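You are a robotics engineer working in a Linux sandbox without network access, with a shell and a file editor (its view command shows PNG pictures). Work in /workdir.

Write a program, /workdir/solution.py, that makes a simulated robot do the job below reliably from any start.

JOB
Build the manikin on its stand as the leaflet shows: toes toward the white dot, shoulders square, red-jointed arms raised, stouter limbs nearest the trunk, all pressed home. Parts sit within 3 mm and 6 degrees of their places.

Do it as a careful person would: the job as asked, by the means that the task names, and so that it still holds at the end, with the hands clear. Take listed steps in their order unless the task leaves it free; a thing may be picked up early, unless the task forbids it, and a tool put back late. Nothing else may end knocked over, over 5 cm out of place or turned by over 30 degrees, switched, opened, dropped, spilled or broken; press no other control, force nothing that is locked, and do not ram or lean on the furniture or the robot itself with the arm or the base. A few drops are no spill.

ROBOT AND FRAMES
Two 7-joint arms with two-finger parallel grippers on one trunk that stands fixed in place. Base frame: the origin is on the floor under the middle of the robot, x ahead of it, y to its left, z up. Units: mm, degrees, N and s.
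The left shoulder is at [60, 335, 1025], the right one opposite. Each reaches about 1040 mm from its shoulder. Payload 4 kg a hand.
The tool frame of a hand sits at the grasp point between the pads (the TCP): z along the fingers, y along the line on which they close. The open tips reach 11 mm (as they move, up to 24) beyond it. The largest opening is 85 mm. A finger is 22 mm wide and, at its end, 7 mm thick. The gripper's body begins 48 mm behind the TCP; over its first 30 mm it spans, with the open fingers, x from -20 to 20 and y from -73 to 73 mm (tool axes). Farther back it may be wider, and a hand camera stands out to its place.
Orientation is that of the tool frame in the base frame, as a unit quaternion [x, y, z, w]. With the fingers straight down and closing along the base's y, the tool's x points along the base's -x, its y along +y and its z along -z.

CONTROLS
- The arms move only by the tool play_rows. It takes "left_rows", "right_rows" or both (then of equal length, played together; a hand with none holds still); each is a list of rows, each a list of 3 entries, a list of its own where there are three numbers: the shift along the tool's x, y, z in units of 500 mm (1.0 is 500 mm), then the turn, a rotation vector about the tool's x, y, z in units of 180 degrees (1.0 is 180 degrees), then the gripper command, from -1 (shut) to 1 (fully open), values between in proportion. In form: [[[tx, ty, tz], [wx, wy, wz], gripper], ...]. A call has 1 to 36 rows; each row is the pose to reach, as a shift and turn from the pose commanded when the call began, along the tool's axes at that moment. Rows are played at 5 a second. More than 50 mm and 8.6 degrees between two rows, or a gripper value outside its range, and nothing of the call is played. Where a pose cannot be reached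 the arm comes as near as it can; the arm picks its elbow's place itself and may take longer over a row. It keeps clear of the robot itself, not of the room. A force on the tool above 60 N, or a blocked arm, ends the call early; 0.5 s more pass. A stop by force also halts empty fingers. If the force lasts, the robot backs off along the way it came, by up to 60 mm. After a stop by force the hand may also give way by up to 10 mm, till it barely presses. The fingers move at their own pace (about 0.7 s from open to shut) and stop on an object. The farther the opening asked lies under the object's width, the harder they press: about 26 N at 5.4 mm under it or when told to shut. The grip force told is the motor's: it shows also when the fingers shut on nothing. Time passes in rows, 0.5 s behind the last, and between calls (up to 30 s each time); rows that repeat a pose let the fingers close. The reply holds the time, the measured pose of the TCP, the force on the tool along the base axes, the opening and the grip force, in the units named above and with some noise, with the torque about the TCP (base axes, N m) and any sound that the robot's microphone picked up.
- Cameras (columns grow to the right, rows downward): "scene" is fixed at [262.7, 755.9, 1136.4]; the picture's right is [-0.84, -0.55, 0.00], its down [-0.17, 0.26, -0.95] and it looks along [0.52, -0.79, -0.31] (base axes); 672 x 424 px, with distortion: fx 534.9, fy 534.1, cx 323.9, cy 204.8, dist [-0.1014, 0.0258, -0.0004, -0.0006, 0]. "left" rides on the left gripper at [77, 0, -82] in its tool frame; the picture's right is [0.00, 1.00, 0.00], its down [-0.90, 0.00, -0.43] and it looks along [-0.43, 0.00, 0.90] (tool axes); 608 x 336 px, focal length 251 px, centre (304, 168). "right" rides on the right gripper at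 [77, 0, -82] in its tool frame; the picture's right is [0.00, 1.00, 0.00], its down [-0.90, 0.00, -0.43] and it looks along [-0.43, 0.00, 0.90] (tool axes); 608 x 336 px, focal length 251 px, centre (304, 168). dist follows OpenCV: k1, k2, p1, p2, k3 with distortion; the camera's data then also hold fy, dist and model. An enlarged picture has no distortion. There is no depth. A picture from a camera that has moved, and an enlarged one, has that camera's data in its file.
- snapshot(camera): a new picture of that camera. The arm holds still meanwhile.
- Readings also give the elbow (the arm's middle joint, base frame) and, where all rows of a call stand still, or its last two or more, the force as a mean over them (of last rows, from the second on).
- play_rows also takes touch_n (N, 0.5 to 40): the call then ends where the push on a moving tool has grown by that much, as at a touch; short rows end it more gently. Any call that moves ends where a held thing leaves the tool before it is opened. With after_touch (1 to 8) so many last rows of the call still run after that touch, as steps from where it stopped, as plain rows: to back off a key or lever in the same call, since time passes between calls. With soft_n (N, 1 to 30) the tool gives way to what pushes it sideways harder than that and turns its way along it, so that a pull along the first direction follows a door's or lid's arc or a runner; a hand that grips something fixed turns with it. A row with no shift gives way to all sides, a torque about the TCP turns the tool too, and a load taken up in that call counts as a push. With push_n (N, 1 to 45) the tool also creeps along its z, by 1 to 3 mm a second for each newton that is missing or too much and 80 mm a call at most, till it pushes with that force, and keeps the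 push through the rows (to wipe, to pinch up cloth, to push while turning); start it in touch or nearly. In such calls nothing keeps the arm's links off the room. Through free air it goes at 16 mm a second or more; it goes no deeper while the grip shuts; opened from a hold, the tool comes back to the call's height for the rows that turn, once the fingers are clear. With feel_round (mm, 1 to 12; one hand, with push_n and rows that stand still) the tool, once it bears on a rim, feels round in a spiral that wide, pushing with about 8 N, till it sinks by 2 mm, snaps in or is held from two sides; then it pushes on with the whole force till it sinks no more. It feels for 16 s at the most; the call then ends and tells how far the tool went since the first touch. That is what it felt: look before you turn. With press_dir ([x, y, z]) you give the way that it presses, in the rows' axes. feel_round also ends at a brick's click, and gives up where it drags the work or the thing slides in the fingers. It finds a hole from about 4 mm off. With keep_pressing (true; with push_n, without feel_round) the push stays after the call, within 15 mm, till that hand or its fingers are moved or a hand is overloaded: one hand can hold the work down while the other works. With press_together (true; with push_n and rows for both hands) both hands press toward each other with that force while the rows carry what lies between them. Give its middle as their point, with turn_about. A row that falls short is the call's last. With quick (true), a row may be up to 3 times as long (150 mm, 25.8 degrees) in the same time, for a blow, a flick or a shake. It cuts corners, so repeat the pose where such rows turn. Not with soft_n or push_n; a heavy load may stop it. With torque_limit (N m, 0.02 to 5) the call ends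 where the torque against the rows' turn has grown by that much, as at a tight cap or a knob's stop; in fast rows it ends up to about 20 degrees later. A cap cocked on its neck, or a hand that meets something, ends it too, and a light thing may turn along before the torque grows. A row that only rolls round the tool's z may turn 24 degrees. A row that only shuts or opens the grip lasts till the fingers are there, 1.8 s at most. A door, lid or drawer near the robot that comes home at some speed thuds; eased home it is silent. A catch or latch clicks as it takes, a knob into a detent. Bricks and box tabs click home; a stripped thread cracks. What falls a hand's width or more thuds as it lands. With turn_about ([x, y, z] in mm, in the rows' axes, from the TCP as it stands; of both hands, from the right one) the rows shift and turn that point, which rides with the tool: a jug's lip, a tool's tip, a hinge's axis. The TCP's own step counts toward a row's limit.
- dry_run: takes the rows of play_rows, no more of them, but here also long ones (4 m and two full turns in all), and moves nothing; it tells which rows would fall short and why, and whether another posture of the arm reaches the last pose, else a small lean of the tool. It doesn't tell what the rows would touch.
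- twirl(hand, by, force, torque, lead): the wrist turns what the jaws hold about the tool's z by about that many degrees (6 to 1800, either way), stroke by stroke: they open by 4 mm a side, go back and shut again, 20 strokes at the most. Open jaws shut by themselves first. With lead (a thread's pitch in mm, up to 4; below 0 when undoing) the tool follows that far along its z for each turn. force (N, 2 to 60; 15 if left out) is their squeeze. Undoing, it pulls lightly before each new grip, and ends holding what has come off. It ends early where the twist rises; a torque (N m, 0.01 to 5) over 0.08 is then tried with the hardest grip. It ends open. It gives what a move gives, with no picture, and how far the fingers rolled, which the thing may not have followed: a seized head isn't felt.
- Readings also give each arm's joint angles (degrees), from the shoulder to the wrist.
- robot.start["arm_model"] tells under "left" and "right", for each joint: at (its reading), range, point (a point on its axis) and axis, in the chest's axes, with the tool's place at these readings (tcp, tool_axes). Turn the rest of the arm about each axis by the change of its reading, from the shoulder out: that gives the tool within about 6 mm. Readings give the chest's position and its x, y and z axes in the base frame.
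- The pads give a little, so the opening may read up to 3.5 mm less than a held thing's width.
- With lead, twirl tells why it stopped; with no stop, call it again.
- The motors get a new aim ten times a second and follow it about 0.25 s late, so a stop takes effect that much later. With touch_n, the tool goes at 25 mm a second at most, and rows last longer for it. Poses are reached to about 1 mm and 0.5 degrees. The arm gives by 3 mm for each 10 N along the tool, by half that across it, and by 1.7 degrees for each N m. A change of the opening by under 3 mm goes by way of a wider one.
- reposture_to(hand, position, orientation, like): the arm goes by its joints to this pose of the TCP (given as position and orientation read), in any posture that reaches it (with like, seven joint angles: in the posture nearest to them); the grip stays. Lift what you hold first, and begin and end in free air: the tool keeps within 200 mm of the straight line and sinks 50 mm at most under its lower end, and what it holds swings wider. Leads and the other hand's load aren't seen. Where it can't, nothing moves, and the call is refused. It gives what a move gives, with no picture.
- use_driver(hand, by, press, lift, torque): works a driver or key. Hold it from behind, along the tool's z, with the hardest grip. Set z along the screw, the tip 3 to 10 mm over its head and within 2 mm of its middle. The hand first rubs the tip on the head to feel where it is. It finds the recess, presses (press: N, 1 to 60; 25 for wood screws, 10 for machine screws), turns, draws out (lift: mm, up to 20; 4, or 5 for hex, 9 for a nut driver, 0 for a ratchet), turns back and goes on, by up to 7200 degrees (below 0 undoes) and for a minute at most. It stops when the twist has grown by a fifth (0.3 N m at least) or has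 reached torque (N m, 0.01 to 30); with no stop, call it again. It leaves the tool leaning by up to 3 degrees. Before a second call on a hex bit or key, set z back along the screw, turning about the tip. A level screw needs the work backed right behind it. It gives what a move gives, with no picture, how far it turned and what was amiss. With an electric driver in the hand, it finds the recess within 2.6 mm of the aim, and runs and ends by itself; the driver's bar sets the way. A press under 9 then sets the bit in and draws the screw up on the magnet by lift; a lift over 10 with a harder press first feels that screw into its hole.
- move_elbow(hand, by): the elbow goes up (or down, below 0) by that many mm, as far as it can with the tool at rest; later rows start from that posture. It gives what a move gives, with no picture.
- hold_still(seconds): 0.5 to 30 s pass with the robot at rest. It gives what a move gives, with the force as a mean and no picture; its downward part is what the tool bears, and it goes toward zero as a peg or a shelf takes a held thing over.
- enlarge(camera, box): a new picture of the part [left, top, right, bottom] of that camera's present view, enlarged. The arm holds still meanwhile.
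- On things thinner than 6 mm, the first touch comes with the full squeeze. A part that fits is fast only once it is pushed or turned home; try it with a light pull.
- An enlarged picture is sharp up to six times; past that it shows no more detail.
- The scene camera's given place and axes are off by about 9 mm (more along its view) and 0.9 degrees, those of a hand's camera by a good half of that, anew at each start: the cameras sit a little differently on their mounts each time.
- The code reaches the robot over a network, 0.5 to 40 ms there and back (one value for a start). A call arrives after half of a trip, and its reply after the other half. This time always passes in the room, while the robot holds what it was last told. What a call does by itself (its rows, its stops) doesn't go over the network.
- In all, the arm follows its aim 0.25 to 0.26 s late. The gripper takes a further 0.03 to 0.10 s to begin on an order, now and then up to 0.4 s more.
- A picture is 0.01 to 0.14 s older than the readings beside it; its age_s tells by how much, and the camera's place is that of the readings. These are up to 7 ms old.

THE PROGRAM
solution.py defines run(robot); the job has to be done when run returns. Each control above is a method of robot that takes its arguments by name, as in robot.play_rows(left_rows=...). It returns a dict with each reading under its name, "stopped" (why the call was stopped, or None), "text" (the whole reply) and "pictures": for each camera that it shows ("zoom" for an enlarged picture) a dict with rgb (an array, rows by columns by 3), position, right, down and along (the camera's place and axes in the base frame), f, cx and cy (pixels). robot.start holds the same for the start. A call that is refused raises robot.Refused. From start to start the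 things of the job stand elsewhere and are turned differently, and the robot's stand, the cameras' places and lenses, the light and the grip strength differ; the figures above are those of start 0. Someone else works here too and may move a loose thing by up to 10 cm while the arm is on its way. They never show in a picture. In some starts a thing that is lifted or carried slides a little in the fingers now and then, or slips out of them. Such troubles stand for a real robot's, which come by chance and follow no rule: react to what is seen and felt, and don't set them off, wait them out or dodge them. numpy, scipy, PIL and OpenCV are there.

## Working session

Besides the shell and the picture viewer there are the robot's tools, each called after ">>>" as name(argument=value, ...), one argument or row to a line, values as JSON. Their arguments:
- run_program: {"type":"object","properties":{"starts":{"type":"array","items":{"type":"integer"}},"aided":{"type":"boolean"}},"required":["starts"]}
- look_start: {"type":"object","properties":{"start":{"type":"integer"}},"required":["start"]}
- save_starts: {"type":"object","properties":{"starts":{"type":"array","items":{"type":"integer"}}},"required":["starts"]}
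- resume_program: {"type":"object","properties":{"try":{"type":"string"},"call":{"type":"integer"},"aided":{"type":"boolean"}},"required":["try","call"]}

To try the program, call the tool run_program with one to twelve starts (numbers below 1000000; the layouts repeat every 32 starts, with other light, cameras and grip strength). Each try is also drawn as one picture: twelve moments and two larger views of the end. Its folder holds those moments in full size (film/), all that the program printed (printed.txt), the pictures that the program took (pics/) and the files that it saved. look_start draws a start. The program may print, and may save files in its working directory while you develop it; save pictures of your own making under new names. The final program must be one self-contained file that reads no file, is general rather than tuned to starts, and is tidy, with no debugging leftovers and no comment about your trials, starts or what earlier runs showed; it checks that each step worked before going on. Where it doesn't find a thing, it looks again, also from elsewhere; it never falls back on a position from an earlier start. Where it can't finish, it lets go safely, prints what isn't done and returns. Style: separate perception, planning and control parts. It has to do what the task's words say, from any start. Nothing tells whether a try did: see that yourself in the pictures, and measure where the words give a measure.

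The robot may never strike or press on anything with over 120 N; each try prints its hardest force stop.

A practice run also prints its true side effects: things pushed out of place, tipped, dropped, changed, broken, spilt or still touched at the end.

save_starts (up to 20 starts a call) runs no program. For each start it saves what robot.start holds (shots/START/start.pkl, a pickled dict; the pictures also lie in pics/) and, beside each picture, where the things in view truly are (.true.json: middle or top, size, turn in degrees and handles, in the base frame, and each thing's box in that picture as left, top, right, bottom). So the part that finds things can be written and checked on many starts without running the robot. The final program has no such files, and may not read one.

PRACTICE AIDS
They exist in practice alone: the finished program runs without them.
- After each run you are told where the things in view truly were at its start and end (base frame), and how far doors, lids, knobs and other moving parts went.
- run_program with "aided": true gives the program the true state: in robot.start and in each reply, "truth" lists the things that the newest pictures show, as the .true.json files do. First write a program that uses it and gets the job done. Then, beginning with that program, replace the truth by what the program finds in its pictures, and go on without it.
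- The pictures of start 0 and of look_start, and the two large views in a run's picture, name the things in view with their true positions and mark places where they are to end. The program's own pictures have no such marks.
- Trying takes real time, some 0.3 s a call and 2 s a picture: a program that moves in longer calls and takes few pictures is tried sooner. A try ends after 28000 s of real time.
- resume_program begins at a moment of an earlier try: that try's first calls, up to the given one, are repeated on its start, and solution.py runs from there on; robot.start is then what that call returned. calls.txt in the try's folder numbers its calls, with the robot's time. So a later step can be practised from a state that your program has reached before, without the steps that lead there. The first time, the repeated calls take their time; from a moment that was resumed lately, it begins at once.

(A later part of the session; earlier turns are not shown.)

```bash
cd /workdir && cat src/4_planning.py
```

```text
# ======================================================================== planning

SIDES = {"left": 1, "right": -1}
WRIST_LENGTH, LONGEST_REACH = 309.5, 724.0
OPEN_TO_PICK, OPEN_TO_RELEASE = 11.0, 3.5
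APPROACH, WITHDRAWAL, HALT, STAND_OFF = 110.0, 60.0, 85.0, 27.0
OVER_TABLE = 640  # held parts are kept beyond this x, well within the table's near edge


def box_distance(points, boxes):
    outside = np.maximum(boxes[:, 0] - points[..., None, :], points[..., None, :] - boxes[:, 1])
    return np.linalg.norm(np.maximum(outside, 0), axis=-1) + np.minimum(outside.max(-1), 0)


def clearance(pose, boxes, bodies, ground, enough=6.0):
    """The smallest gap between boxes at that pose and the bodies or the ground, counted up to enough."""
    shares = np.array(list(itertools.product((0, 0.5, 1), repeat=3)))[:, None]
    points = apply(pose, (boxes[:, 0] + shares * (boxes[:, 1] - boxes[:, 0])).reshape(-1, 3))
    gap = min(enough, (points[:, 2] - ground.level(points, 3)).min())
    if gap < 0:
        return gap
    bodies, to_boxes = [*bodies, *ground.pegs], inverse(pose)
    rough = box_distance(apply(to_boxes, [body.centre for body in bodies]), boxes)
    for body, distances in zip(bodies, rough):
        near = distances - body.kind.radius < gap
        if near.any():
            gap = min(gap, box_distance(apply(to_boxes @ body.pose, body.kind.skin), boxes[near]).min())
    return gap


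class Reach:
    """What tool poses suit an arm.  Poses that have just failed are shunned."""

    def __init__(self, side, shoulder):
        self.side, self.shoulder, self.shunned = side, shoulder, []

    def stretch(self, tool):
        return np.linalg.norm(tool[..., :3, 3] - WRIST_LENGTH * tool[..., :3, 2] - self.shoulder, axis=-1)

    def strain(self, tool):
        """A cost that grows as the arm stretches or twists, infinite out of reach."""
        stretch = np.maximum(self.stretch(tool), self.stretch(tool @ shift(0, 0, -WITHDRAWAL)))
        outward = unit((tool[..., :3, 3] - self.shoulder) * (1, 1, 0))
        twist = abs(wrapped(bearing(tool[..., :3, 1]) + 90 - bearing(outward)))
        cost = (np.maximum(stretch - 670, 0) / 40) ** 2 + (twist / 70) ** 2 + 10 * abs(tool[..., 2, 1])
        cost += np.maximum(-self.side * tool[..., 1, 3] - 80, 0) / 100
        for pose in self.shunned:
            cost += 3 * (np.linalg.norm(((tool - pose) * (1, 1, 1, 0.01)), axis=(-2, -1)) < 0.4)
        possible = (stretch < LONGEST_REACH) & (stretch > 380) & (tool[..., 2, 2] < 0.3)
        return np.where(possible & ((tool[..., :3, 2] * outward).sum(-1) > -0.35), cost, np.inf)

    def drawn_in(self, tool):
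        """The pose, shifted toward the shoulder as far as it takes to be in reach."""
        wrist = tool[:3, 3] - WRIST_LENGTH * tool[:3, 2] - self.shoulder
        return shift(-max(self.stretch(tool) - LONGEST_REACH + 15, 0) * unit(wrist)) @ tool

    def home(self, height):
        return shift(OVER_TABLE, 270 * self.side, height) @ leaning(-10 * self.side, 42)

    def staging(self, tool, table, laden):
        """A pose high over the arm's own side, turned like this one, at which it can change its posture."""
        poses = np.array([frame(tool[:3, :3], (x, 320 * self.side, table + 240)) for x in range(OVER_TABLE if laden else 480, 760, 20)])
        return poses[np.argmin(abs(self.stretch(poses) - 560))]


@dataclass
class Grasp:
    """The tool's pose in the part's frame, the part's width there and its doubt, and how much worse it is than the best."""
    tool: np.ndarray
    width: float
    cost: float = 0.0
    doubt: float = 3.5


def pad_placings(tool, across_jaws, cost, skew=0.0, doubt=3.5):
    """Grasps that bring different points of the pads to the tool's origin; across_jaws is what lies between them."""
    width, middle = np.ptp(across_jaws), (across_jaws.min() + across_jaws.max()) / 2
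    for across, depth in [(0, 11), (0, 7), (0, 4), (5, 6), (-5, 6), (7, 4), (-7, 4), (8, 3), (-8, 3), (9, 2), (-9, 2)]:
        margin = min(11 - abs(across), depth) - width / 3 * np.sin(np.radians(skew))
        near_edge = 0.4 * max(7 - margin, 0) + max(3 - margin, 0)
        yield Grasp(tool @ shift(-across, middle, depth - fingertip(width)), width, cost + near_edge, doubt)


@cache
def grasps(kind, usual):
    """Ways to hold a part with the jaws closing square to its axis, best first: the usual ones, or all."""
    spins = {0: [0], 180: [0, 10, -10, 20, -20, 90], 360: [0, 180] if usual else [0, 180, 90, -90]}[kind.period]
    leans, rolls = ((35, 45), (0,)) if usual else ((25, 35, 45, 55, 65, 72, 80, 90, 100, 115, 135, 155), (0, 180))
    found = []
    for spin, lean, roll, (front, height) in itertools.product(spins, leans, rolls, GRIP_POINTS[kind]):
        tool = shift(0, front, height) @ leaning(90 + spin, lean) @ turn("z", roll)
        around, skew = apply(inverse(tool), kind.skin), abs(wrapped(spin, 90))
        may_roll = skew if kind is HAND else 0
        cost = (skew / 14) ** 2 + abs(lean - 42) / 15 + 0.1 * abs(front) + may_roll
        found += pad_placings(tool, around[np.hypot(around[:, 0], around[:, 2]) < 9, 1], cost, skew)
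    return sorted(found, key=lambda grasp: grasp.cost)


def rough_grasps(part):
    """Ways to pick up a fallen part from any side, or from above with tilted jaws, best first.  It may swing round as they close."""
    found, tools = [], [leaning(*angles) for angles in itertools.product(range(-120, 121, 12), (5, 20, 35, 50, 65))]
    tools += [leaning(heading, lean) @ turn("z", roll)
              for heading, lean, roll in itertools.product((-25, 0, 25), (18, 30), (-90, -70, -50, -30, 30, 50, 70, 90))]
    for orientation in tools:
        tool = inverse(part.pose) @ shift(part.centre) @ orientation
        askew = 4 * np.sin(np.radians(2 * angle_between(tool[:3, 1], UP))) ** 2
        found += pad_placings(tool, apply(inverse(tool), part.kind.skin)[:, 1], askew, doubt=np.inf)
    return sorted(found, key=lambda grasp: grasp.cost)


def best_pose(reach, grasp, poses, gap_at, limit):
    """Of the part's poses the one that costs the least strain and tightness, if that's under the limit: cost and pose."""
    tools = poses @ grasp.tool
    strains, best = reach.strain(tools), (limit, None)
    for index in np.argsort(strains):
        if strains[index] >= best[0]:
            break
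        gap = gap_at(tools[index])
        if gap >= 0.5 and strains[index] + 2.5 / gap - 2.5 / 6 < best[0]:
            best = strains[index] + 2.5 / gap - 2.5 / 6, poses[index]
    return best


def plan_taking(reach, grasp, poses, bodies, ground, limit=np.inf):
    def gap_at(tool):
        gap = clearance(tool, gripper_boxes(grasp.width), bodies, ground)
        return gap if gap < 0.5 else min(gap, clearance(tool, swept(gripper_boxes(grasp.width + OPEN_TO_PICK), APPROACH), bodies, ground))

    return best_pose(reach, grasp, poses, gap_at, limit)


def plan_leaving(reach, grasp, poses, bodies, ground, limit=np.inf):
    def gap_at(tool):
        boxes = gripper_boxes(grasp.width + OPEN_TO_RELEASE)
        gap = clearance(tool, swept(boxes, WITHDRAWAL), bodies, ground)
        return gap if gap < 0.5 else min(gap, *[clearance(shift(rise * UP) @ tool, boxes, bodies, ground) for rise in (5, 11)])

    return best_pose(reach, grasp, poses, gap_at, limit)


@dataclass
class Move:
    """One part's way: the hand, the grasp, and the part's pose as it is taken and as it is left."""
    hand: str
    part: Body
    grasp: Grasp
    taken: np.ndarray
    left: np.ndarray
    cost: float


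def best_move(reaches, part, choices, here, there, others, ground, limit=30.0):
    """The best move with one of these grasps from one of the poses here to one there, if it costs under the limit."""
    best = None
    for grasp, (hand, reach) in itertools.product(choices, reaches.items()):
        least = grasp.cost + reach.strain(there @ grasp.tool).min()
        if least >= limit:
            continue
        cost, taken = plan_taking(reach, grasp, here, others, ground, limit - least)
        if taken is not None:
            more, left = plan_leaving(reach, grasp, there, others, ground, limit - grasp.cost - cost)
            if left is not None:
                limit = grasp.cost + cost + more
                best = Move(hand, part, grasp, taken, left, limit)
    return best


def plan_move(reaches, part, goals, bodies, ground):
    """The best way for either hand to bring a part to one of the goal poses, or None."""
    others = [body for body in bodies if body is not part]
    here, there = part.pose @ alike(part.kind), np.concatenate([goal @ alike(part.kind) for goal in goals])
    usual = best_move(reaches, part, grasps(part.kind, True), here, there, others, ground)
    if usual and usual.cost < 8:
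        return usual
    return best_move(reaches, part, grasps(part.kind, False), here, there, others, ground, usual.cost if usual else 30) or usual


def plan_step(reaches, parts, seats, bodies, ground):
    """The next move of a leaflet's step, chosen so that the step's other part can follow: the move and its seat's index."""
    options = []
    for part, seat in itertools.product(parts, range(len(seats))):
        move = plan_move(reaches, part, [seats[seat]], bodies, ground)
        if move is None:
            continue
        rest = [body for body in bodies if body is not part] + [Body(part.kind, move.left)]
        later = [plan_move(reaches, other, [seats[1 - seat]], rest, ground) for other in parts if other is not part and len(seats) > 1]
        options.append((move.cost + sum(then.cost if then else 30 for then in later), move, seat))
    return min(options, key=lambda option: option[0], default=(0, None, None))[1:]


def plan_turn(reaches, part, angle, bodies, ground):
    """The best way to grip a part where it stands and turn it by that angle about its axis, or None."""
    others, poses = [body for body in bodies if body is not part], part.pose @ alike(part.kind)
    ends = [(pose[None], pose[None] @ turn("z", angle)) for pose in poses] if part.kind.period else [(poses, poses)]
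    moves = [best_move(reaches, part, grasps(part.kind, False), here, there, others, ground) for here, there in ends]
    return min(filter(None, moves), key=lambda move: move.cost, default=None)


def free_spot(side, bodies, ground):
    """A roomy, level spot in easy reach on that side."""
    spots = np.array([(x, y * side, 0.0) for x in range(620, 730, 10) for y in range(100, 440, 10)])
    spots[:, 2] = ground.level(spots)
    room = np.min([np.linalg.norm((spots - body.centre)[:, :2], axis=1) - body.kind.radius for body in [*bodies, *ground.pegs]], 0)
    level = ground.level(spots, 35) == ground.level(spots, -35)
    return spots[np.argmax(np.minimum(room, 60) - 100 * ~level - 0.08 * np.linalg.norm(spots[:, :2] - (660, 220 * side), axis=1))]


def ways_to_set_down(kind):
    """Orientations in which a part can be let go, each with the one that it then rests in.  A foot drops on its sole."""
    tilts = [turn("x", 40), turn("x", -40), turn("y", 28), turn("y", -28)] if kind is FOOT else []
    ways = [(rest, rest) for rest in kind.rests] + [(tilt, np.eye(4)) for tilt in tilts]
    return [(turn("z", heading) @ held, turn("z", heading) @ rest) for held, rest in ways for heading in (-90, 0, 180, 90)]


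def plan_relay(reaches, part, seats, bodies, ground):
    """A move that sets a part down anew: so that it can go on to one of the seats, or at least nearer.  None if there is none."""
    others, options = [body for body in bodies if body is not part], []
    for side, (held, rest) in itertools.product(SIDES.values(), ways_to_set_down(part.kind)):
        spot = free_spot(side, others, ground)
        move = plan_move(reaches, part, [part.kind.set_down(held, spot)], bodies, ground)
        if move:
            onward = plan_move(reaches, Body(part.kind, part.kind.set_down(rest, spot)), seats, others, ground)
            options.append((move.cost + (onward.cost if onward else 40 + 10 * rest[0, 2]), move))
    return min(options, key=lambda option: option[0], default=(0, None))[1]


def plan_rescue(reaches, part, bodies, ground):
    """A move that brings a part that is hard to get at into the open, lying as it does.  None if there is none."""
    others = [body for body in bodies if body is not part]
    spots = [free_spot(side, others, ground) for side in SIDES.values()]
    there = [part.kind.set_down(turn("z", heading) @ frame(part.pose[:3, :3]), spot) for spot in spots for heading in range(0, 360, 20)]
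    return best_move(reaches, part, rough_grasps(part), part.pose[None], np.array(there), others, ground)


def between(start, end, step=35.0, twist=7.5):
    """Poses along the straight way from start to end, without start."""
    change = step_of(inverse(start) @ end)
    count = int(np.ceil(max(np.linalg.norm(change[:3]) / step, np.linalg.norm(change[3:]) / twist, 1)))
    return list(start @ pose_of(np.arange(1, count + 1)[:, None] / count * change))


def at_height(pose, height):
    return shift(max(height - pose[2, 3], 0) * UP) @ pose


def room_about(tool, opening, held, bodies, ground):
    """The clearance of a hand and of the body that it holds (in the tool frame), counted up to 14."""
    gap = clearance(tool, gripper_boxes(opening), bodies, ground, 14)
    if held is not None:
        bounds = np.array([[held.kind.points.min(0), held.kind.points.max(0)]])
        gap = min(gap, clearance(tool @ held.pose, bounds, bodies, ground, 14))
    return gap


def halt_before(reach, start, above, opening, held, bodies, ground):
    """Where a hand that comes from start waits, well clear of the figure, before it goes on to the pose above the pin."""
    from_side = (start - above)[1, 3] * reach.side > 30
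    away = unit(np.array([-0.2, reach.side, 0])) if from_side else np.array([-1.0, 0, 0])
    poses = [reach.drawn_in(shift(HALT * away + rise * UP) @ above) for rise in (10, 35, 70, 120)]
    return next((pose for pose in poses if room_about(pose, opening, held, bodies, ground) > 12), poses[-1])


def stand_off(above, opening, held, bodies, ground):
    """A pose from which the hand's camera sees the held part and its pin, with a clear way on to the pose above the pin."""
    def room(pose):
        return min(room_about(tool, opening, held, bodies, ground) for tool in between(above, pose, 6))

    back = -STAND_OFF * unit(above[:3, 2] * (1, 1, 0))
    poses = [shift(apply(turn("z", swing), back) + rise * UP) @ above for rise in (0, 25, 70) for swing in (0, 45, -45, 85, -85)]
    enough = min(room(above), 2) - 0.3
    return next((pose for pose in poses if room(pose) >= enough), above)


def route(reach, start, end, opening, bodies, ground, held=None, low=False):
    """Waypoints from start to end that keep the hand, and the body it holds, clear.

    A low route rises only at its end, so that a part that slips does not bounce far."""
    def gap_at(tool):
        return room_about(tool, opening, held, bodies, ground)

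    def shortfall(way):
        poses = [pose for a, b in zip([start] + way, way) for pose in between(a, b, 10, 5)]
        return max(min(14, *[gap - 1 + 0.2 * np.linalg.norm(pose[:3, 3] - last[:3, 3]) for last, gap in ends]) - gap_at(pose)
                   for pose in poses)

    ends = [(start, gap_at(start)), (end, gap_at(end))]
    top = max(start[2, 3], end[2, 3])
    heights = [height for height in start[2, 3] + np.array([0, 15, 30, 45, 60]) if low and height < end[2, 3] - 25]
    ways = [[at_height(start, height), shift((height - end[2, 3]) * UP) @ end, end] for height in heights] + [[end]]
    for rise in (0, 25, 55, 100):
        over = [at_height(start, top + rise), at_height(end, top + rise)]
        ways += [[over[0], end], [over[1], end], over + [end]]
    for rise in (0, 60, 130):
        ways.append([at_height(start, top + rise), reach.home(max(top + rise, ground.table + 150)), at_height(end, top + rise), end])
    tried = []
    for way in ways:
        tried.append(shortfall(way))
        if tried[-1] <= 0:
            return way
    return ways[int(np.argmin(tried))]


def looking_at(point, heading, lean, distance, above=0.0, aside=0.0, roll=0.0):
    """The tool pose from which the camera sees the point that far above and aside of its picture's middle."""
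    tool = leaning(heading, lean) @ turn("z", roll)
    ray = unit(np.array([np.tan(np.radians(aside)), -np.tan(np.radians(above)), 1]))
    return shift(point - apply(tool @ CAMERA_MOUNT, ray * distance)) @ tool


def hands_apart(one, other):
    """The gap between two hands at these tool poses, each taken from its fingers to behind its wrist."""
    spine = np.array([[0, 0, z] for z in range(0, -400, -30)] + [[70, 0, -85]])
    return np.linalg.norm(apply(one, spine)[:, None] - apply(other, spine), axis=2).min() - 120


def studying_poses(reach, spot, other_hand, bodies, ground):
    """Clear poses from which a hand sees a spot on the table from different sides."""
    def suits(pose):
        return (310 < reach.stretch(pose) < LONGEST_REACH - 10 and hands_apart(pose, other_hand) > 30
                and clearance(pose, gripper_boxes(20), bodies, ground, 20) >= 20)

    heading = np.clip(bearing(spot - reach.shoulder), -30, 30)
    for leans, above, aside in (((50, 40, 30, 20), 0, 35), ((56, 46, 36, 26), 20, 15), ((25, 35, 45), 3, 0),
                                ((56, 46, 36, 26), 20, -15), ((50, 40, 30, 20), 0, -35)):
        poses = (looking_at(spot, heading, lean, 290, above, aside) for lean in leans)
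        yield from itertools.islice(filter(suits, poses), 1)


def watching_pose(reach, point, table, busy=()):
    """A pose from which a hand sees the point from its own side, clear of the other hand's busy poses."""
    poses = []
    for distance, direction in ((250, 70), (260, 85), (290, 95), (340, 95), (420, 85)):
        tool = leaning(-reach.side * (direction - 45), 50)
        eye = point - apply(turn("z", -reach.side * direction), [distance, 0, 0])
        eye[2] = max(point[2] + 0.66 * distance, table + 215)
        poses.append(reach.drawn_in(shift(eye - apply(tool, CAMERA_MOUNT[:3, 3])) @ tool))
        if all(hands_apart(poses[-1], pose) > 50 for pose in busy):
            break
    return poses[-1]


class Joints:
    """An arm's joints, to name the posture that it should take."""

    def __init__(self, model, chest, side):
        self.side, self.at, self.limits = side, np.array(model["at"]), np.transpose(model["range"])
        self.points, self.axes = apply(chest, model["point"]), unit(np.array(model["axis"]) @ chest[:3, :3].T)
        self.tool = chest @ frame(np.transpose(model["tool_axes"]), model["tcp"])

    def forward(self, angles):
        """The tool's pose and the joints' places."""
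        pose, places = np.eye(4), []
        for point, axis, change in zip(self.points, self.axes, angles - self.at):
            places.append(apply(pose, point))
            pose = pose @ shift(point) @ pose_of(np.r_[0, 0, 0, axis * change]) @ shift(-point)
        return pose @ self.tool, places

    def postures(self, goal, swivel=40):
        """Sets of joint angles for a tool pose, best first, with the elbow swung outward from straight up."""
        def misses(angles):
            tool, (_, shoulder, _, elbow, _, wrist, _) = self.forward(angles)
            outward = unit(np.cross(UP, wrist - shoulder))
            upward = np.cross(unit(wrist - shoulder), outward)
            swung = np.degrees(np.arctan2((elbow - shoulder) @ outward * self.side, (elbow - shoulder) @ upward))
            return np.r_[step_of(inverse(goal) @ tool) * (1, 1, 1, 3, 3, 3), 0.1 * (swung - swivel)]

        wrists = [(90, 40, -70), (20, 40, 90), (90, 40, 140), (-60, -40, 70), (-60, -40, -70), (90, -40, 0)]
        tries = [least_squares(misses, [-20, 55, -55, 95, *wrist], bounds=self.limits, max_nfev=40) for wrist in wrists]
        found = []
        for result in sorted(tries, key=lambda result: round(result.cost, 1)):
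            if not found or result.cost < 20 and all(abs(result.x - angles).max() > 60 for angles in found):
                found.append(result.x)
        return found
```

```bash
cd /workdir && cat src/5_control.py
```

```text
# ========================================================================= control

class Setback(Exception):
    """A step did not work; looking again and trying anew may help."""


class Missing(Setback):
    """A part was not found, although the whole table has been searched."""


class Arm:
    """One arm with its gripper and camera."""

    def __init__(self, robot, name):
        self.robot, self.name, self.reading = robot, name, robot.start
        chest = frame(np.transpose(robot.start["chest axes"]), robot.start["chest position"])
        self.joints = Joints(robot.start["arm_model"][name], chest, SIDES[name])
        self.reach = Reach(SIDES[name], self.joints.points[1])
        self.mount, self.bias = Mount(), np.zeros(3)
        self.opening, self.held, self.snaps = 85.0, None, 0

    # ----- readings

    def call(self, control, **arguments):
        try:
            return getattr(self.robot, control)(**arguments)
        except self.robot.Refused as refusal:
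            raise Setback(f"the {self.name} arm refused: {refusal}")

    def note(self, reading):
        """Takes in the reply to a move, and gives why that was stopped, if it was."""
        self.reading = reading
        heard = "".join(re.findall("^heard.*", reading["text"], re.MULTILINE))
        self.snaps += heard.count("snap") - heard.count("pop")
        if self.held and (self.width < 3 or "left the tool" in (reading["stopped"] or "")):
            lost, self.held = self.held, None
            raise Setback(f"the {lost.kind.name} slipped out of the fingers")
        return reading["stopped"]

    def read(self, what):
        return np.array(self.reading[f"{self.name}_{what}"], float)

    @property
    def pose(self):
        """The tool's pose in the frame in which the cameras measure."""
        return frame(Rotation.from_quat(self.read("orientation")).as_matrix(), self.read("position") + self.bias)

    @property
    def width(self):
        return float(self.read("gripper_width"))

    @property
    def force(self):
        return self.read("mean force" if f"{self.name}_mean force" in self.reading else "contact_force")

    @property
    def load(self):
        """The held part where it is now."""
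        return Body(self.held.kind, self.pose @ self.held.pose)

    # ----- moves

    def rows(self, poses):
        steps = [step_of(inverse(self.pose) @ pose) for pose in poses]
        command = float(np.clip(self.opening / 42.5 - 1, -1, 1))
        return {f"{self.name}_rows": [[(step[:3] / 500).tolist(), (step[3:] / 180).tolist(), command] for step in steps]}

    def play(self, poses, **options):
        return self.note(self.call("play_rows", **self.rows(poses), **options))

    def can_follow(self, way):
        verdict = self.call("dry_run", **self.rows(way))["text"]
        return all(float(mm) < 3 and float(degrees) < 2 for mm, degrees in re.findall(r"short by ([\d.]+) mm and ([\d.]+)", verdict))

    def follow(self, way, step=35.0, **options):
        """Moves along the waypoints; gives why it was stopped, if it was."""
        poses = [pose for a, b in zip([self.pose] + way, way) for pose in between(a, b, step, 7)]
        while poses:
            batch, poses = poses[:18], poses[18:]
            stopped = self.play(batch + batch[-1:] * (1 if poses else 2), **options)
            if stopped:
                return stopped
        return None

    def go(self, *way, step=35.0, **options):
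        """Moves along the waypoints through free air, and makes sure that it has arrived."""
        for way in (list(way), [way[-1]], [way[-1]]):
            stopped = self.follow(way, step, **options)
            if stopped:
                raise Setback(f"the {self.name} arm was {stopped}")
            miss = step_of(inverse(self.pose) @ way[-1])
            if np.linalg.norm(miss[:3]) < 3 and np.linalg.norm(miss[3:]) < 2:
                return
        raise Setback(f"the {self.name} arm does not reach its pose")

    def nudge(self, offset):
        """A short shift in the base frame, from the pose last commanded."""
        poses = between(self.pose, shift(offset) @ self.pose, 1.5)
        self.play(poses + poses[-1:] * 2)

    def settle(self, pose, within):
        """Nudges the tool, whose joints move by small jumps, till it is that near the pose: ahead, along the jaws and up."""
        axes = np.array([np.cross(pose[:3, 1], UP), pose[:3, 1], UP])
        for _ in range(5):
            miss = pose[:3, 3] - self.pose[:3, 3]
            if np.linalg.norm(axes @ miss / within) < 1:
                return
            self.nudge(0.6 * miss)

    def reposture(self, pose, like):
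        """Goes to a pose by the joints, into the posture nearest to those angles; gives whether there was a way."""
        try:
            reading = self.robot.reposture_to(hand=self.name, position=(pose[:3, 3] - self.bias).tolist(), like=like.tolist(),
                                              orientation=Rotation.from_matrix(pose[:3, :3]).as_quat().tolist())
        except self.robot.Refused:
            return False
        return not self.note(reading)

    def set_fingers(self, opening):
        self.opening = float(np.clip(opening, 0, 85))
        self.play([self.pose] * 3)

    def grip(self, kind, grasp):
        self.snaps = 0
        self.set_fingers(0)
        if self.width < 3 or abs(self.width - grasp.width + 1) > grasp.doubt:
            self.set_fingers(grasp.width + OPEN_TO_PICK)
            raise Setback(f"the fingers missed the {kind.name}")
        self.held = Body(kind, inverse(grasp.tool))

    def let_go(self, by=OPEN_TO_RELEASE):
        self.held = None
        self.set_fingers(self.width + by)

    def withdraw(self):
        self.go(*[self.pose @ shift(0, 0, -distance) for distance in (3, 8, 16, 30, WITHDRAWAL)])

    def ease(self, rest, down):
        """Gives way to what pushes the tool sideways, while going down by so much; gives the force then."""
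        self.nudge(0.17 * (self.force - rest) * (1, 1, 0) - down * UP)
        return self.force - rest

    def unload(self, rest):
        """Backs off until the tool barely presses."""
        for _ in range(8):
            force = self.force - rest
            if force[2] < 2.5 and np.linalg.norm(force[:2]) < 1.5:
                return
            self.ease(rest, -np.clip(0.7 * (force[2] - 1.5), 0, 5))

    # ----- pictures

    def take_in(self, picture):
        view = View(picture, self.mount)
        self.bias = apply(view.pose, self.mount.tcp) - self.read("position")
        return view

    def picture(self):
        return self.call("snapshot", camera=self.name)["pictures"][self.name]

    def snapshot(self):
        return self.take_in(self.picture())

    def zoom(self, points, margin=12.0):
        """An enlarged picture of those of the points that are in view, with a margin in mm; None if there are none."""
        whole = self.robot.start["pictures"][self.name]
        size = np.array(whole["rgb"].shape[1::-1])
        axes = (self.pose @ CAMERA_MOUNT @ pose_of(self.mount.step))[:3, :3]
        seen = (np.atleast_2d(points) - self.pose[:3, 3]) @ axes + self.mount.tcp
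        seen = seen[seen[:, 2] > 30]
        pixels = np.array([whole["cx"], whole["cy"]]) + whole["f"] * seen[:, :2] / seen[:, 2:]
        pixels = pixels[((pixels > 0) & (pixels < size)).all(1)]
        if not len(pixels):
            return None
        share = np.clip(((np.ptp(pixels, axis=0) + 2 * margin * whole["f"] / seen[:, 2].mean()) / size).max(), 1 / 6, 1)
        corner = np.clip((pixels.min(0) + pixels.max(0) - share * size) / 2, 0, size * (1 - share))
        box = np.r_[corner, corner + share * size].round().astype(int).tolist()
        return self.take_in(self.call("enlarge", camera=self.name, box=box)["pictures"]["zoom"])


class Insertion:
    """Puts the held part on its pin by feel.  seat is the tool's pose with the part home.

    A part is home when it snaps; the hip block, or a part that may have snapped before, when it stands a firm push.
    A part that is put on loosely is left short of its snap."""

    def __init__(self, arm, seat, again=False, loosely=False):
        self.arm, self.seat, self.rest, self.home = arm, seat, arm.force, False
        self.pin_length = 15 if arm.held.kind is HIP else 8
        self.silent, self.loosely = again or arm.held.kind is HIP, loosely

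    @property
    def offset(self):
        return self.arm.pose[:3, 3] - self.seat[:3, 3]

    @property
    def on_pin(self):
        return self.home or self.offset[2] < self.pin_length - 2

    def press(self):
        """Presses down, giving way sideways, till the part is home or goes no farther; gives whether it is on the pin."""
        arm, goal = self.arm, 3.3 if self.loosely else -0.5
        for _ in range(14):
            if self.offset[2] > max(goal + 1, 3) and (arm.force - self.rest)[2] < 1:
                arm.follow([shift((goal - self.offset[2]) * UP) @ arm.pose], step=1.5, touch_n=4)
            if self.loosely and self.offset[2] <= goal + 1:
                break
            down = self.offset[2] < 1.5 and arm.snaps > 0
            push = arm.ease(self.rest, 0.0 if down else np.clip(0.4 * (arm.force - self.rest)[2], 1.5, 3))[2]
            self.home = arm.snaps > 0 or self.silent and self.offset[2] < 1.5 and push > 6
            if self.home and self.offset[2] < 1.5 or push > (10 if self.on_pin else 5):
                break
            if self.offset[2] < -5:
                raise Setback(f"the {arm.held.kind.name} meets no pin")
        on_pin = self.on_pin
        arm.unload(self.rest)
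        return on_pin

    def find_pin(self):
        """Lowers the part; while it lands on its rim, hops to where the pin most likely is.  Gives whether it went on."""
        aims = np.mgrid[-3:3.1:0.25, -3:3.1:0.25].reshape(2, -1).T
        chance = (1 + (aims ** 2).sum(1) / 2) ** -3

        def catches(offsets):
            return 1 / (1 + (np.linalg.norm(offsets, axis=-1) / 1.1) ** 4)

        height = self.pin_length + 1.7
        for _ in range(4):
            above = shift(aims[np.argmax(catches(aims[:, None] - aims) @ chance)], height) @ self.seat
            self.arm.go(at_height(self.arm.pose, above[2, 3]), above, step=3)
            self.arm.settle(above, (0.5, 0.5, 1.2))
            if self.press():
                return True
            chance *= 1 - 0.9 * catches(aims - self.offset[:2])
            height = max(height, self.offset[2] + 2)
        return False
```

```bash
cd /workdir && sed -n 1,270p src/6_job.py
```

```text
# ============================================================================= job

# For the left hand: heading, lean, distance, the stand's angles above and aside in the picture, and roll.
CALIBRATION_VIEWS = [(-26, 40, 290, 0, 0, 0), (-20, 62, 260, 0, 0, 0), (-50, 45, 220, -5, 0, 0), (-26, 45, 230, 0, 0, 45),
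                     (-26, 45, 230, 0, 0, -45), (10, 36, 200, -5, 0, 0), (-25, 50, 300, 13, 34, 0)]
# For the left hand, where it looks over the table from: x, y, height above the table, heading and lean.
LOOKOUTS = [(540, 300, 160, -10, 52), (490, 220, 170, 15, 45), (600, 420, 160, -40, 45), (600, 220, 160, 15, 45),
            (760, 300, 200, -40, 35)]
PATIENCE, RESEATS = 8, 5


class Workplace:
    """The arms, and what they have seen of the things on the table."""

    def __init__(self, robot):
        self.arms = {name: Arm(robot, name) for name in SIDES}
        self.figure, self.ground, self.loose = None, None, []

    @property
    def bodies(self):
        return self.figure.bodies + self.loose

    @property
    def hands(self):
        arms = self.arms.values()
        return [fingers(arm.pose, arm.width) for arm in arms] + [arm.load for arm in arms if arm.held]

    @property
    def reaches(self):
        return {name: arm.reach for name, arm in self.arms.items()}

    def other(self, arm):
        return next(other for other in self.arms.values() if other is not arm)

    def look(self, points, margin=12.0):
        return [view for view in (arm.zoom(points, margin) for arm in self.arms.values()) if view]

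    def travel(self, arm, pose, *onward):
        """Takes a clear way to the pose, in a posture in which the arm can go on through the onward poses."""
        def way_to(goal, low=False):
            return route(arm.reach, arm.pose, goal, arm.width if arm.held else arm.opening, self.bodies, self.ground, arm.held, low)

        def goes_by(way):
            possible = arm.can_follow(way + list(onward))
            if possible:
                arm.go(*way)
            return possible

        if arm.held and goes_by(way_to(pose, low=True)) or goes_by(way_to(pose)):
            return
        retreat = way_to(arm.reach.staging(arm.pose, self.ground.table, arm.held))
        arm.follow(retreat if arm.can_follow(retreat) else way_to(at_height(arm.pose, self.ground.table + 200)))
        for like in arm.joints.postures([pose, *onward][-1]):
            arm.reposture(arm.reach.staging(pose, self.ground.table, arm.held), like)
            if goes_by(way_to(pose)):
                return
        raise Setback(f"the {arm.name} arm finds no posture for its way")

    def watch(self, arm, point, busy=()):
        arm.opening = 0 if arm.held else 20
        self.travel(arm, watching_pose(arm.reach, point, self.ground.table, busy))

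    def lookout(self, arm, index, table):
        x, y, height, heading, lean = LOOKOUTS[index]
        if arm.held and x < OVER_TABLE:
            x, lean = OVER_TABLE, 38
        return shift(x, y * arm.reach.side, table + height) @ leaning(heading * arm.reach.side, lean)

    def tour(self):
        """Takes both hands from lookout to lookout, and yields the number of each."""
        for index in range(len(LOOKOUTS)):
            for arm in self.arms.values():
                arm.opening = 0 if arm.held else 20
                self.travel(arm, self.lookout(arm, index, self.ground.table))
            yield index

    def sight_stand(self, arm, table):
        """Looks at the stand from all round; gives the views in which it was found, each with the stand as seen,
        and where the camera has seen its own TCP meanwhile."""
        side, sightings, pictures = arm.reach.side, [], [arm.picture()]
        spots = (spot_stand(looking.snapshot(), table) for looking in (arm, self.other(arm)))
        middle = next((spot for spot in spots if spot is not None), None)
        for heading, lean, distance, above, aside, roll in CALIBRATION_VIEWS if middle is not None else ():
            pose = looking_at(middle, heading * side, lean, distance, above, aside * side, roll)
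            if arm.can_follow([pose]):
                arm.go(pose)
                pictures += [arm.picture()] if roll else []
                view = arm.zoom(middle + STAND_RADIUS * np.array([[1, 0, 0], [-1, 0, 0], [0, 1, 0], [0, -1, 0]]), 22)
                guesses = [guess for guess in (middle, spot_stand(view, table)) if guess is not None]
                found = max((find_stand(view, guess, self.hands) for guess in guesses), key=lambda found: found.support)
                if found.good:
                    sightings.append((view, found.body))
                    middle = apply(found.body.pose, (0, -6, 0))
        arm.go(self.lookout(arm, 0, table))
        return sightings, find_tcp(pictures)

    def set_up(self):
        """Measures the cameras' mounts and the table's height on the stand."""
        for arm in self.arms.values():
            pose = self.lookout(arm, 0, USUAL_TABLE_HEIGHT)
            if not any(arm.reposture(pose, like) for like in arm.joints.postures(pose)):
                arm.go(pose)
        sightings, tcps = zip(*[self.sight_stand(arm, USUAL_TABLE_HEIGHT) for arm in self.arms.values()])
        if min(map(len, sightings)) < 5 or any(tcp is None for tcp in tcps):
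            raise Setback("the stand and the fingers were not seen from all round")
        mounts = [arm.mount for arm in self.arms.values()]
        stand, misfit = calibrate(sightings[0] + sightings[1], mounts)
        if misfit > 1.8:
            for arm in self.arms.values():
                arm.mount = Mount()
            raise Setback("the views of the stand disagree")
        mounts[0].tcp, mounts[1].tcp = tcps
        self.figure, self.ground = Figure(stand), Ground(stand.pose[2, 3] - STAND_HEIGHT, stand)

    def find_figure(self):
        """Finds the stand, with what is built on it, where it was or anywhere else; gives whether it did."""
        whole = joined(self.figure.bodies)
        guesses = [whole.pose]
        for arm in self.arms.values():
            middle = spot_stand(arm.snapshot(), self.ground.table)
            view = None if middle is None else arm.zoom(middle, 80)
            if view:
                pose = levelled(find_stand(view, middle, self.hands).body.pose)
                pose[2, 3] = whole.pose[2, 3]
                if all(abs(step_of(inverse(guess) @ pose)).max() > 3 for guess in guesses):
                    guesses.append(pose)
        bodies = [Body(whole.kind, pose) for pose in guesses]
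        found = max((fit(body, self.look(body.points), [2, 2, 0, 0, 0, 2], self.hands) for body in bodies), key=lambda found: found.support)
        if found.good:
            self.figure.move(levelled(found.body.pose) @ inverse(whole.pose))
        return found.good

    def wanted(self):
        """How many parts of each kind the figure lacks that are neither seen nor held."""
        wanted = Counter({kind: len(places) for kind, places in self.figure.open_steps()})
        return wanted - Counter(body.kind for body in self.loose + [arm.held for arm in self.arms.values() if arm.held])

    def recognise(self, view, former):
        """Adds those of the parts that stood on pegs before which the view shows there still."""
        for body in [body for body in former if view.shows(view.project(body.points)).all()]:
            found = fit(body, [view], [0.7, 0.7, 0.1, 0, 0, 2 * (body.kind.period > 0)], self.bodies + self.hands)
            if found.support > 0.8:
                former.remove(body)
                self.loose.append(found.body)

    def scan(self, arm, former):
        """Adds the parts that the arm sees standing on their pegs; gives the spots where it sees other wood."""
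        ground, hands, unexplained = self.ground, self.hands, []
        spots = [patch.spot for patch in patches(arm.snapshot(), ground, self.bodies + hands)
                 if 555 < patch.spot[0] < 1010 and -90 < patch.spot[1] * arm.reach.side < 590]
        while spots:
            first = min(spots, key=lambda spot: abs(spot[1]))
            group = [spot for spot in spots if abs(spot[0] - first[0]) < 50 and abs(spot[1] - first[1]) < 130]
            spots = [spot for spot in spots if not any(spot is member for member in group)]
            view = arm.zoom(group, 42)
            if view is None:
                continue
            self.recognise(view, former)
            for patch in patches(view, ground, self.bodies + hands):
                if min(np.linalg.norm(patch.spot - spot) for spot in group) < 20:
                    body = find_standing(view, patch, list(self.wanted()), ground, self.bodies + hands) if patch.whole else None
                    if body and (not ground.pegs or ground.on_peg(body)):
                        self.loose.append(body)
                    else:
                        unexplained.append(patch.spot)
        return unexplained

    def study(self, arm, spot):
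        """Looks at a spot from all round, and adds the parts that lie there."""
        views = []
        for pose in studying_poses(arm.reach, spot, self.other(arm).pose, self.bodies, self.ground):
            way = route(arm.reach, arm.pose, pose, arm.opening, self.bodies, self.ground, arm.held)
            if arm.can_follow(way):
                arm.go(*way)
                views.append(arm.zoom(spot, 50))
        while len(views) > 1 and self.wanted() and (body := find_fallen(views, spot, list(self.wanted()), self.ground, self.bodies)):
            self.loose.append(body)

    def survey(self):
        """Looks over the table anew, from as many places as it takes to find all the parts that the figure lacks.

        Spots at the table's wooden edge and toward the leaflet, which shows drawn parts, are studied last."""
        ground, spots, studied = self.ground, [], []
        former = [body for body in self.loose if ground.on_peg(body)]
        for index in self.tour():
            if index == 0:
                mats = [mat for arm in self.arms.values() for mat in find_mats(arm.snapshot(), ground.table)
                        if mat.centre[1] * arm.reach.side > 0]
                ground.lay_mats(mats if len(mats) >= len(ground.mats) else ground.mats)
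                self.loose = []
            spots += [spot for arm in self.arms.values() for spot in self.scan(arm, former)]
            for spot in sorted(spots, key=lambda spot: abs(spot[0] - 730)):
                due = 568 < spot[0] < 925 or index == len(LOOKOUTS) - 1
                if due and self.wanted() and all(np.linalg.norm(spot - other) > 20 for other in studied):
                    studied.append(spot)
                    self.study(self.arms["left" if spot[1] > 0 else "right"], spot)
            if not self.wanted():
                break
        if not ground.pegs:
            ground.pegs = [Body(PEG, body.pose) for body in self.loose if body.upright]


class Builder:
    """Builds the figure part by part."""

    def __init__(self, robot):
        self.work = Workplace(robot)
        self.unpressed, self.reseated = set(), Counter()
        self.begun = self.retried = False

    # ----- measuring

    def see_part(self, arm, part):
        """Measures anew the pose of a part that is to be gripped."""
        work, kind = self.work, part.kind
        view = arm.zoom(part.points)
        spread = [2, 2, 0.1, 0, 0, max(kind.turn_per_mm, 3 * (kind.period > 0 or not part.upright))]
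        others = [body for body in work.bodies if body is not part] + work.hands
        found = fit(part, [view] if view else [], spread, others)
        if not found.good:
            raise Setback(f"the {kind.name} is not where it was")
        part.pose = found.body.pose

    def see_bearers(self, view, place):
        """Measures where the figure stands, by what is to bear the part; gives whether the view shows enough of that."""
        figure = self.work.figure
        bearers = figure.bearers(place)
        whole, others = joined(bearers), [body for body in figure.bodies if body not in bearers] + self.work.hands
        found = fit(whole, [view] if view else [], [0.8, 0.8, 0.1, 0, 0, 0], others, wide=figure.stand not in bearers)
        if found.good:
            figure.move(shift((found.body.centre - whole.centre) * (1, 1, 0)))
        elif sum(map(len, found.hits)) > 30:
            raise Setback("the figure is not where it was")
        return found.good

    def see_held(self, arm, views):
        """Measures how the part lies in the fingers; it may have slid far, and a hand may have rolled."""
        load, jaws, found = arm.load, arm.pose[:3, 1], None
        ahead = unit(np.cross(jaws, load.pose[:3, 2]))
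        about = frame(np.column_stack([ahead, jaws, np.cross(ahead, jaws)]), apply(load.pose, (0, *GRIP_POINTS[load.kind][0])))
        others = self.work.figure.bodies + self.work.hands[:2]
        spin = min(load.kind.turn_per_mm, 4)
        tries = [(0, [1, 0.5, 1, 3, 1, spin]), (0, [2.5, 0.7, 2.5, 4, 5, 2 * spin]), (0, [5, 1, 5, 4, 14, 3 * spin])]
        tries += [(roll, [2, 0.7, 2, 3, 3, 2 * spin]) for roll in (-70, -35, 35, 70) if load.kind is HAND]
        for roll, spread in tries:
            looser = fit(Body(load.kind, load.pose @ turn("z", roll)), views, spread, others, about)
            if found is None or looser.support > found.support + 0.06:
                found = looser
            if found.support > 0.87:
                break
        if not found.good:
            raise Setback(f"the {load.kind.name} is not seen in the fingers")
        arm.held = Body(load.kind, inverse(arm.pose) @ found.body.pose)

    def aim(self, arm, place):
        """Measures the pin and the held part against each other, with the arm's own camera and the other one's."""
        figure, watcher = self.work.figure, self.work.other(arm)
        seat, bearers = figure.seat(place)[:3, 3], figure.bearers(place)
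        points = np.vstack([arm.load.points, seat - 25 * UP, seat + 10 * UP])
        own, aside = arm.zoom(points), watcher.zoom(points)
        seen = self.see_bearers(own, place)
        others = [body for body in figure.bodies if body not in bearers] + self.work.hands
        seen_aside = aside is not None and register(aside, joined(bearers), others)
        if not (seen or seen_aside):
            raise Setback("the figure is not to be seen")
        self.see_held(arm, [own, aside] if seen_aside else [own])

    def examine(self, place, kind, views):
        """Notes what the views show at a place: whether a part is there, how it is turned, and whether it stands proud."""
        figure = self.work.figure
```

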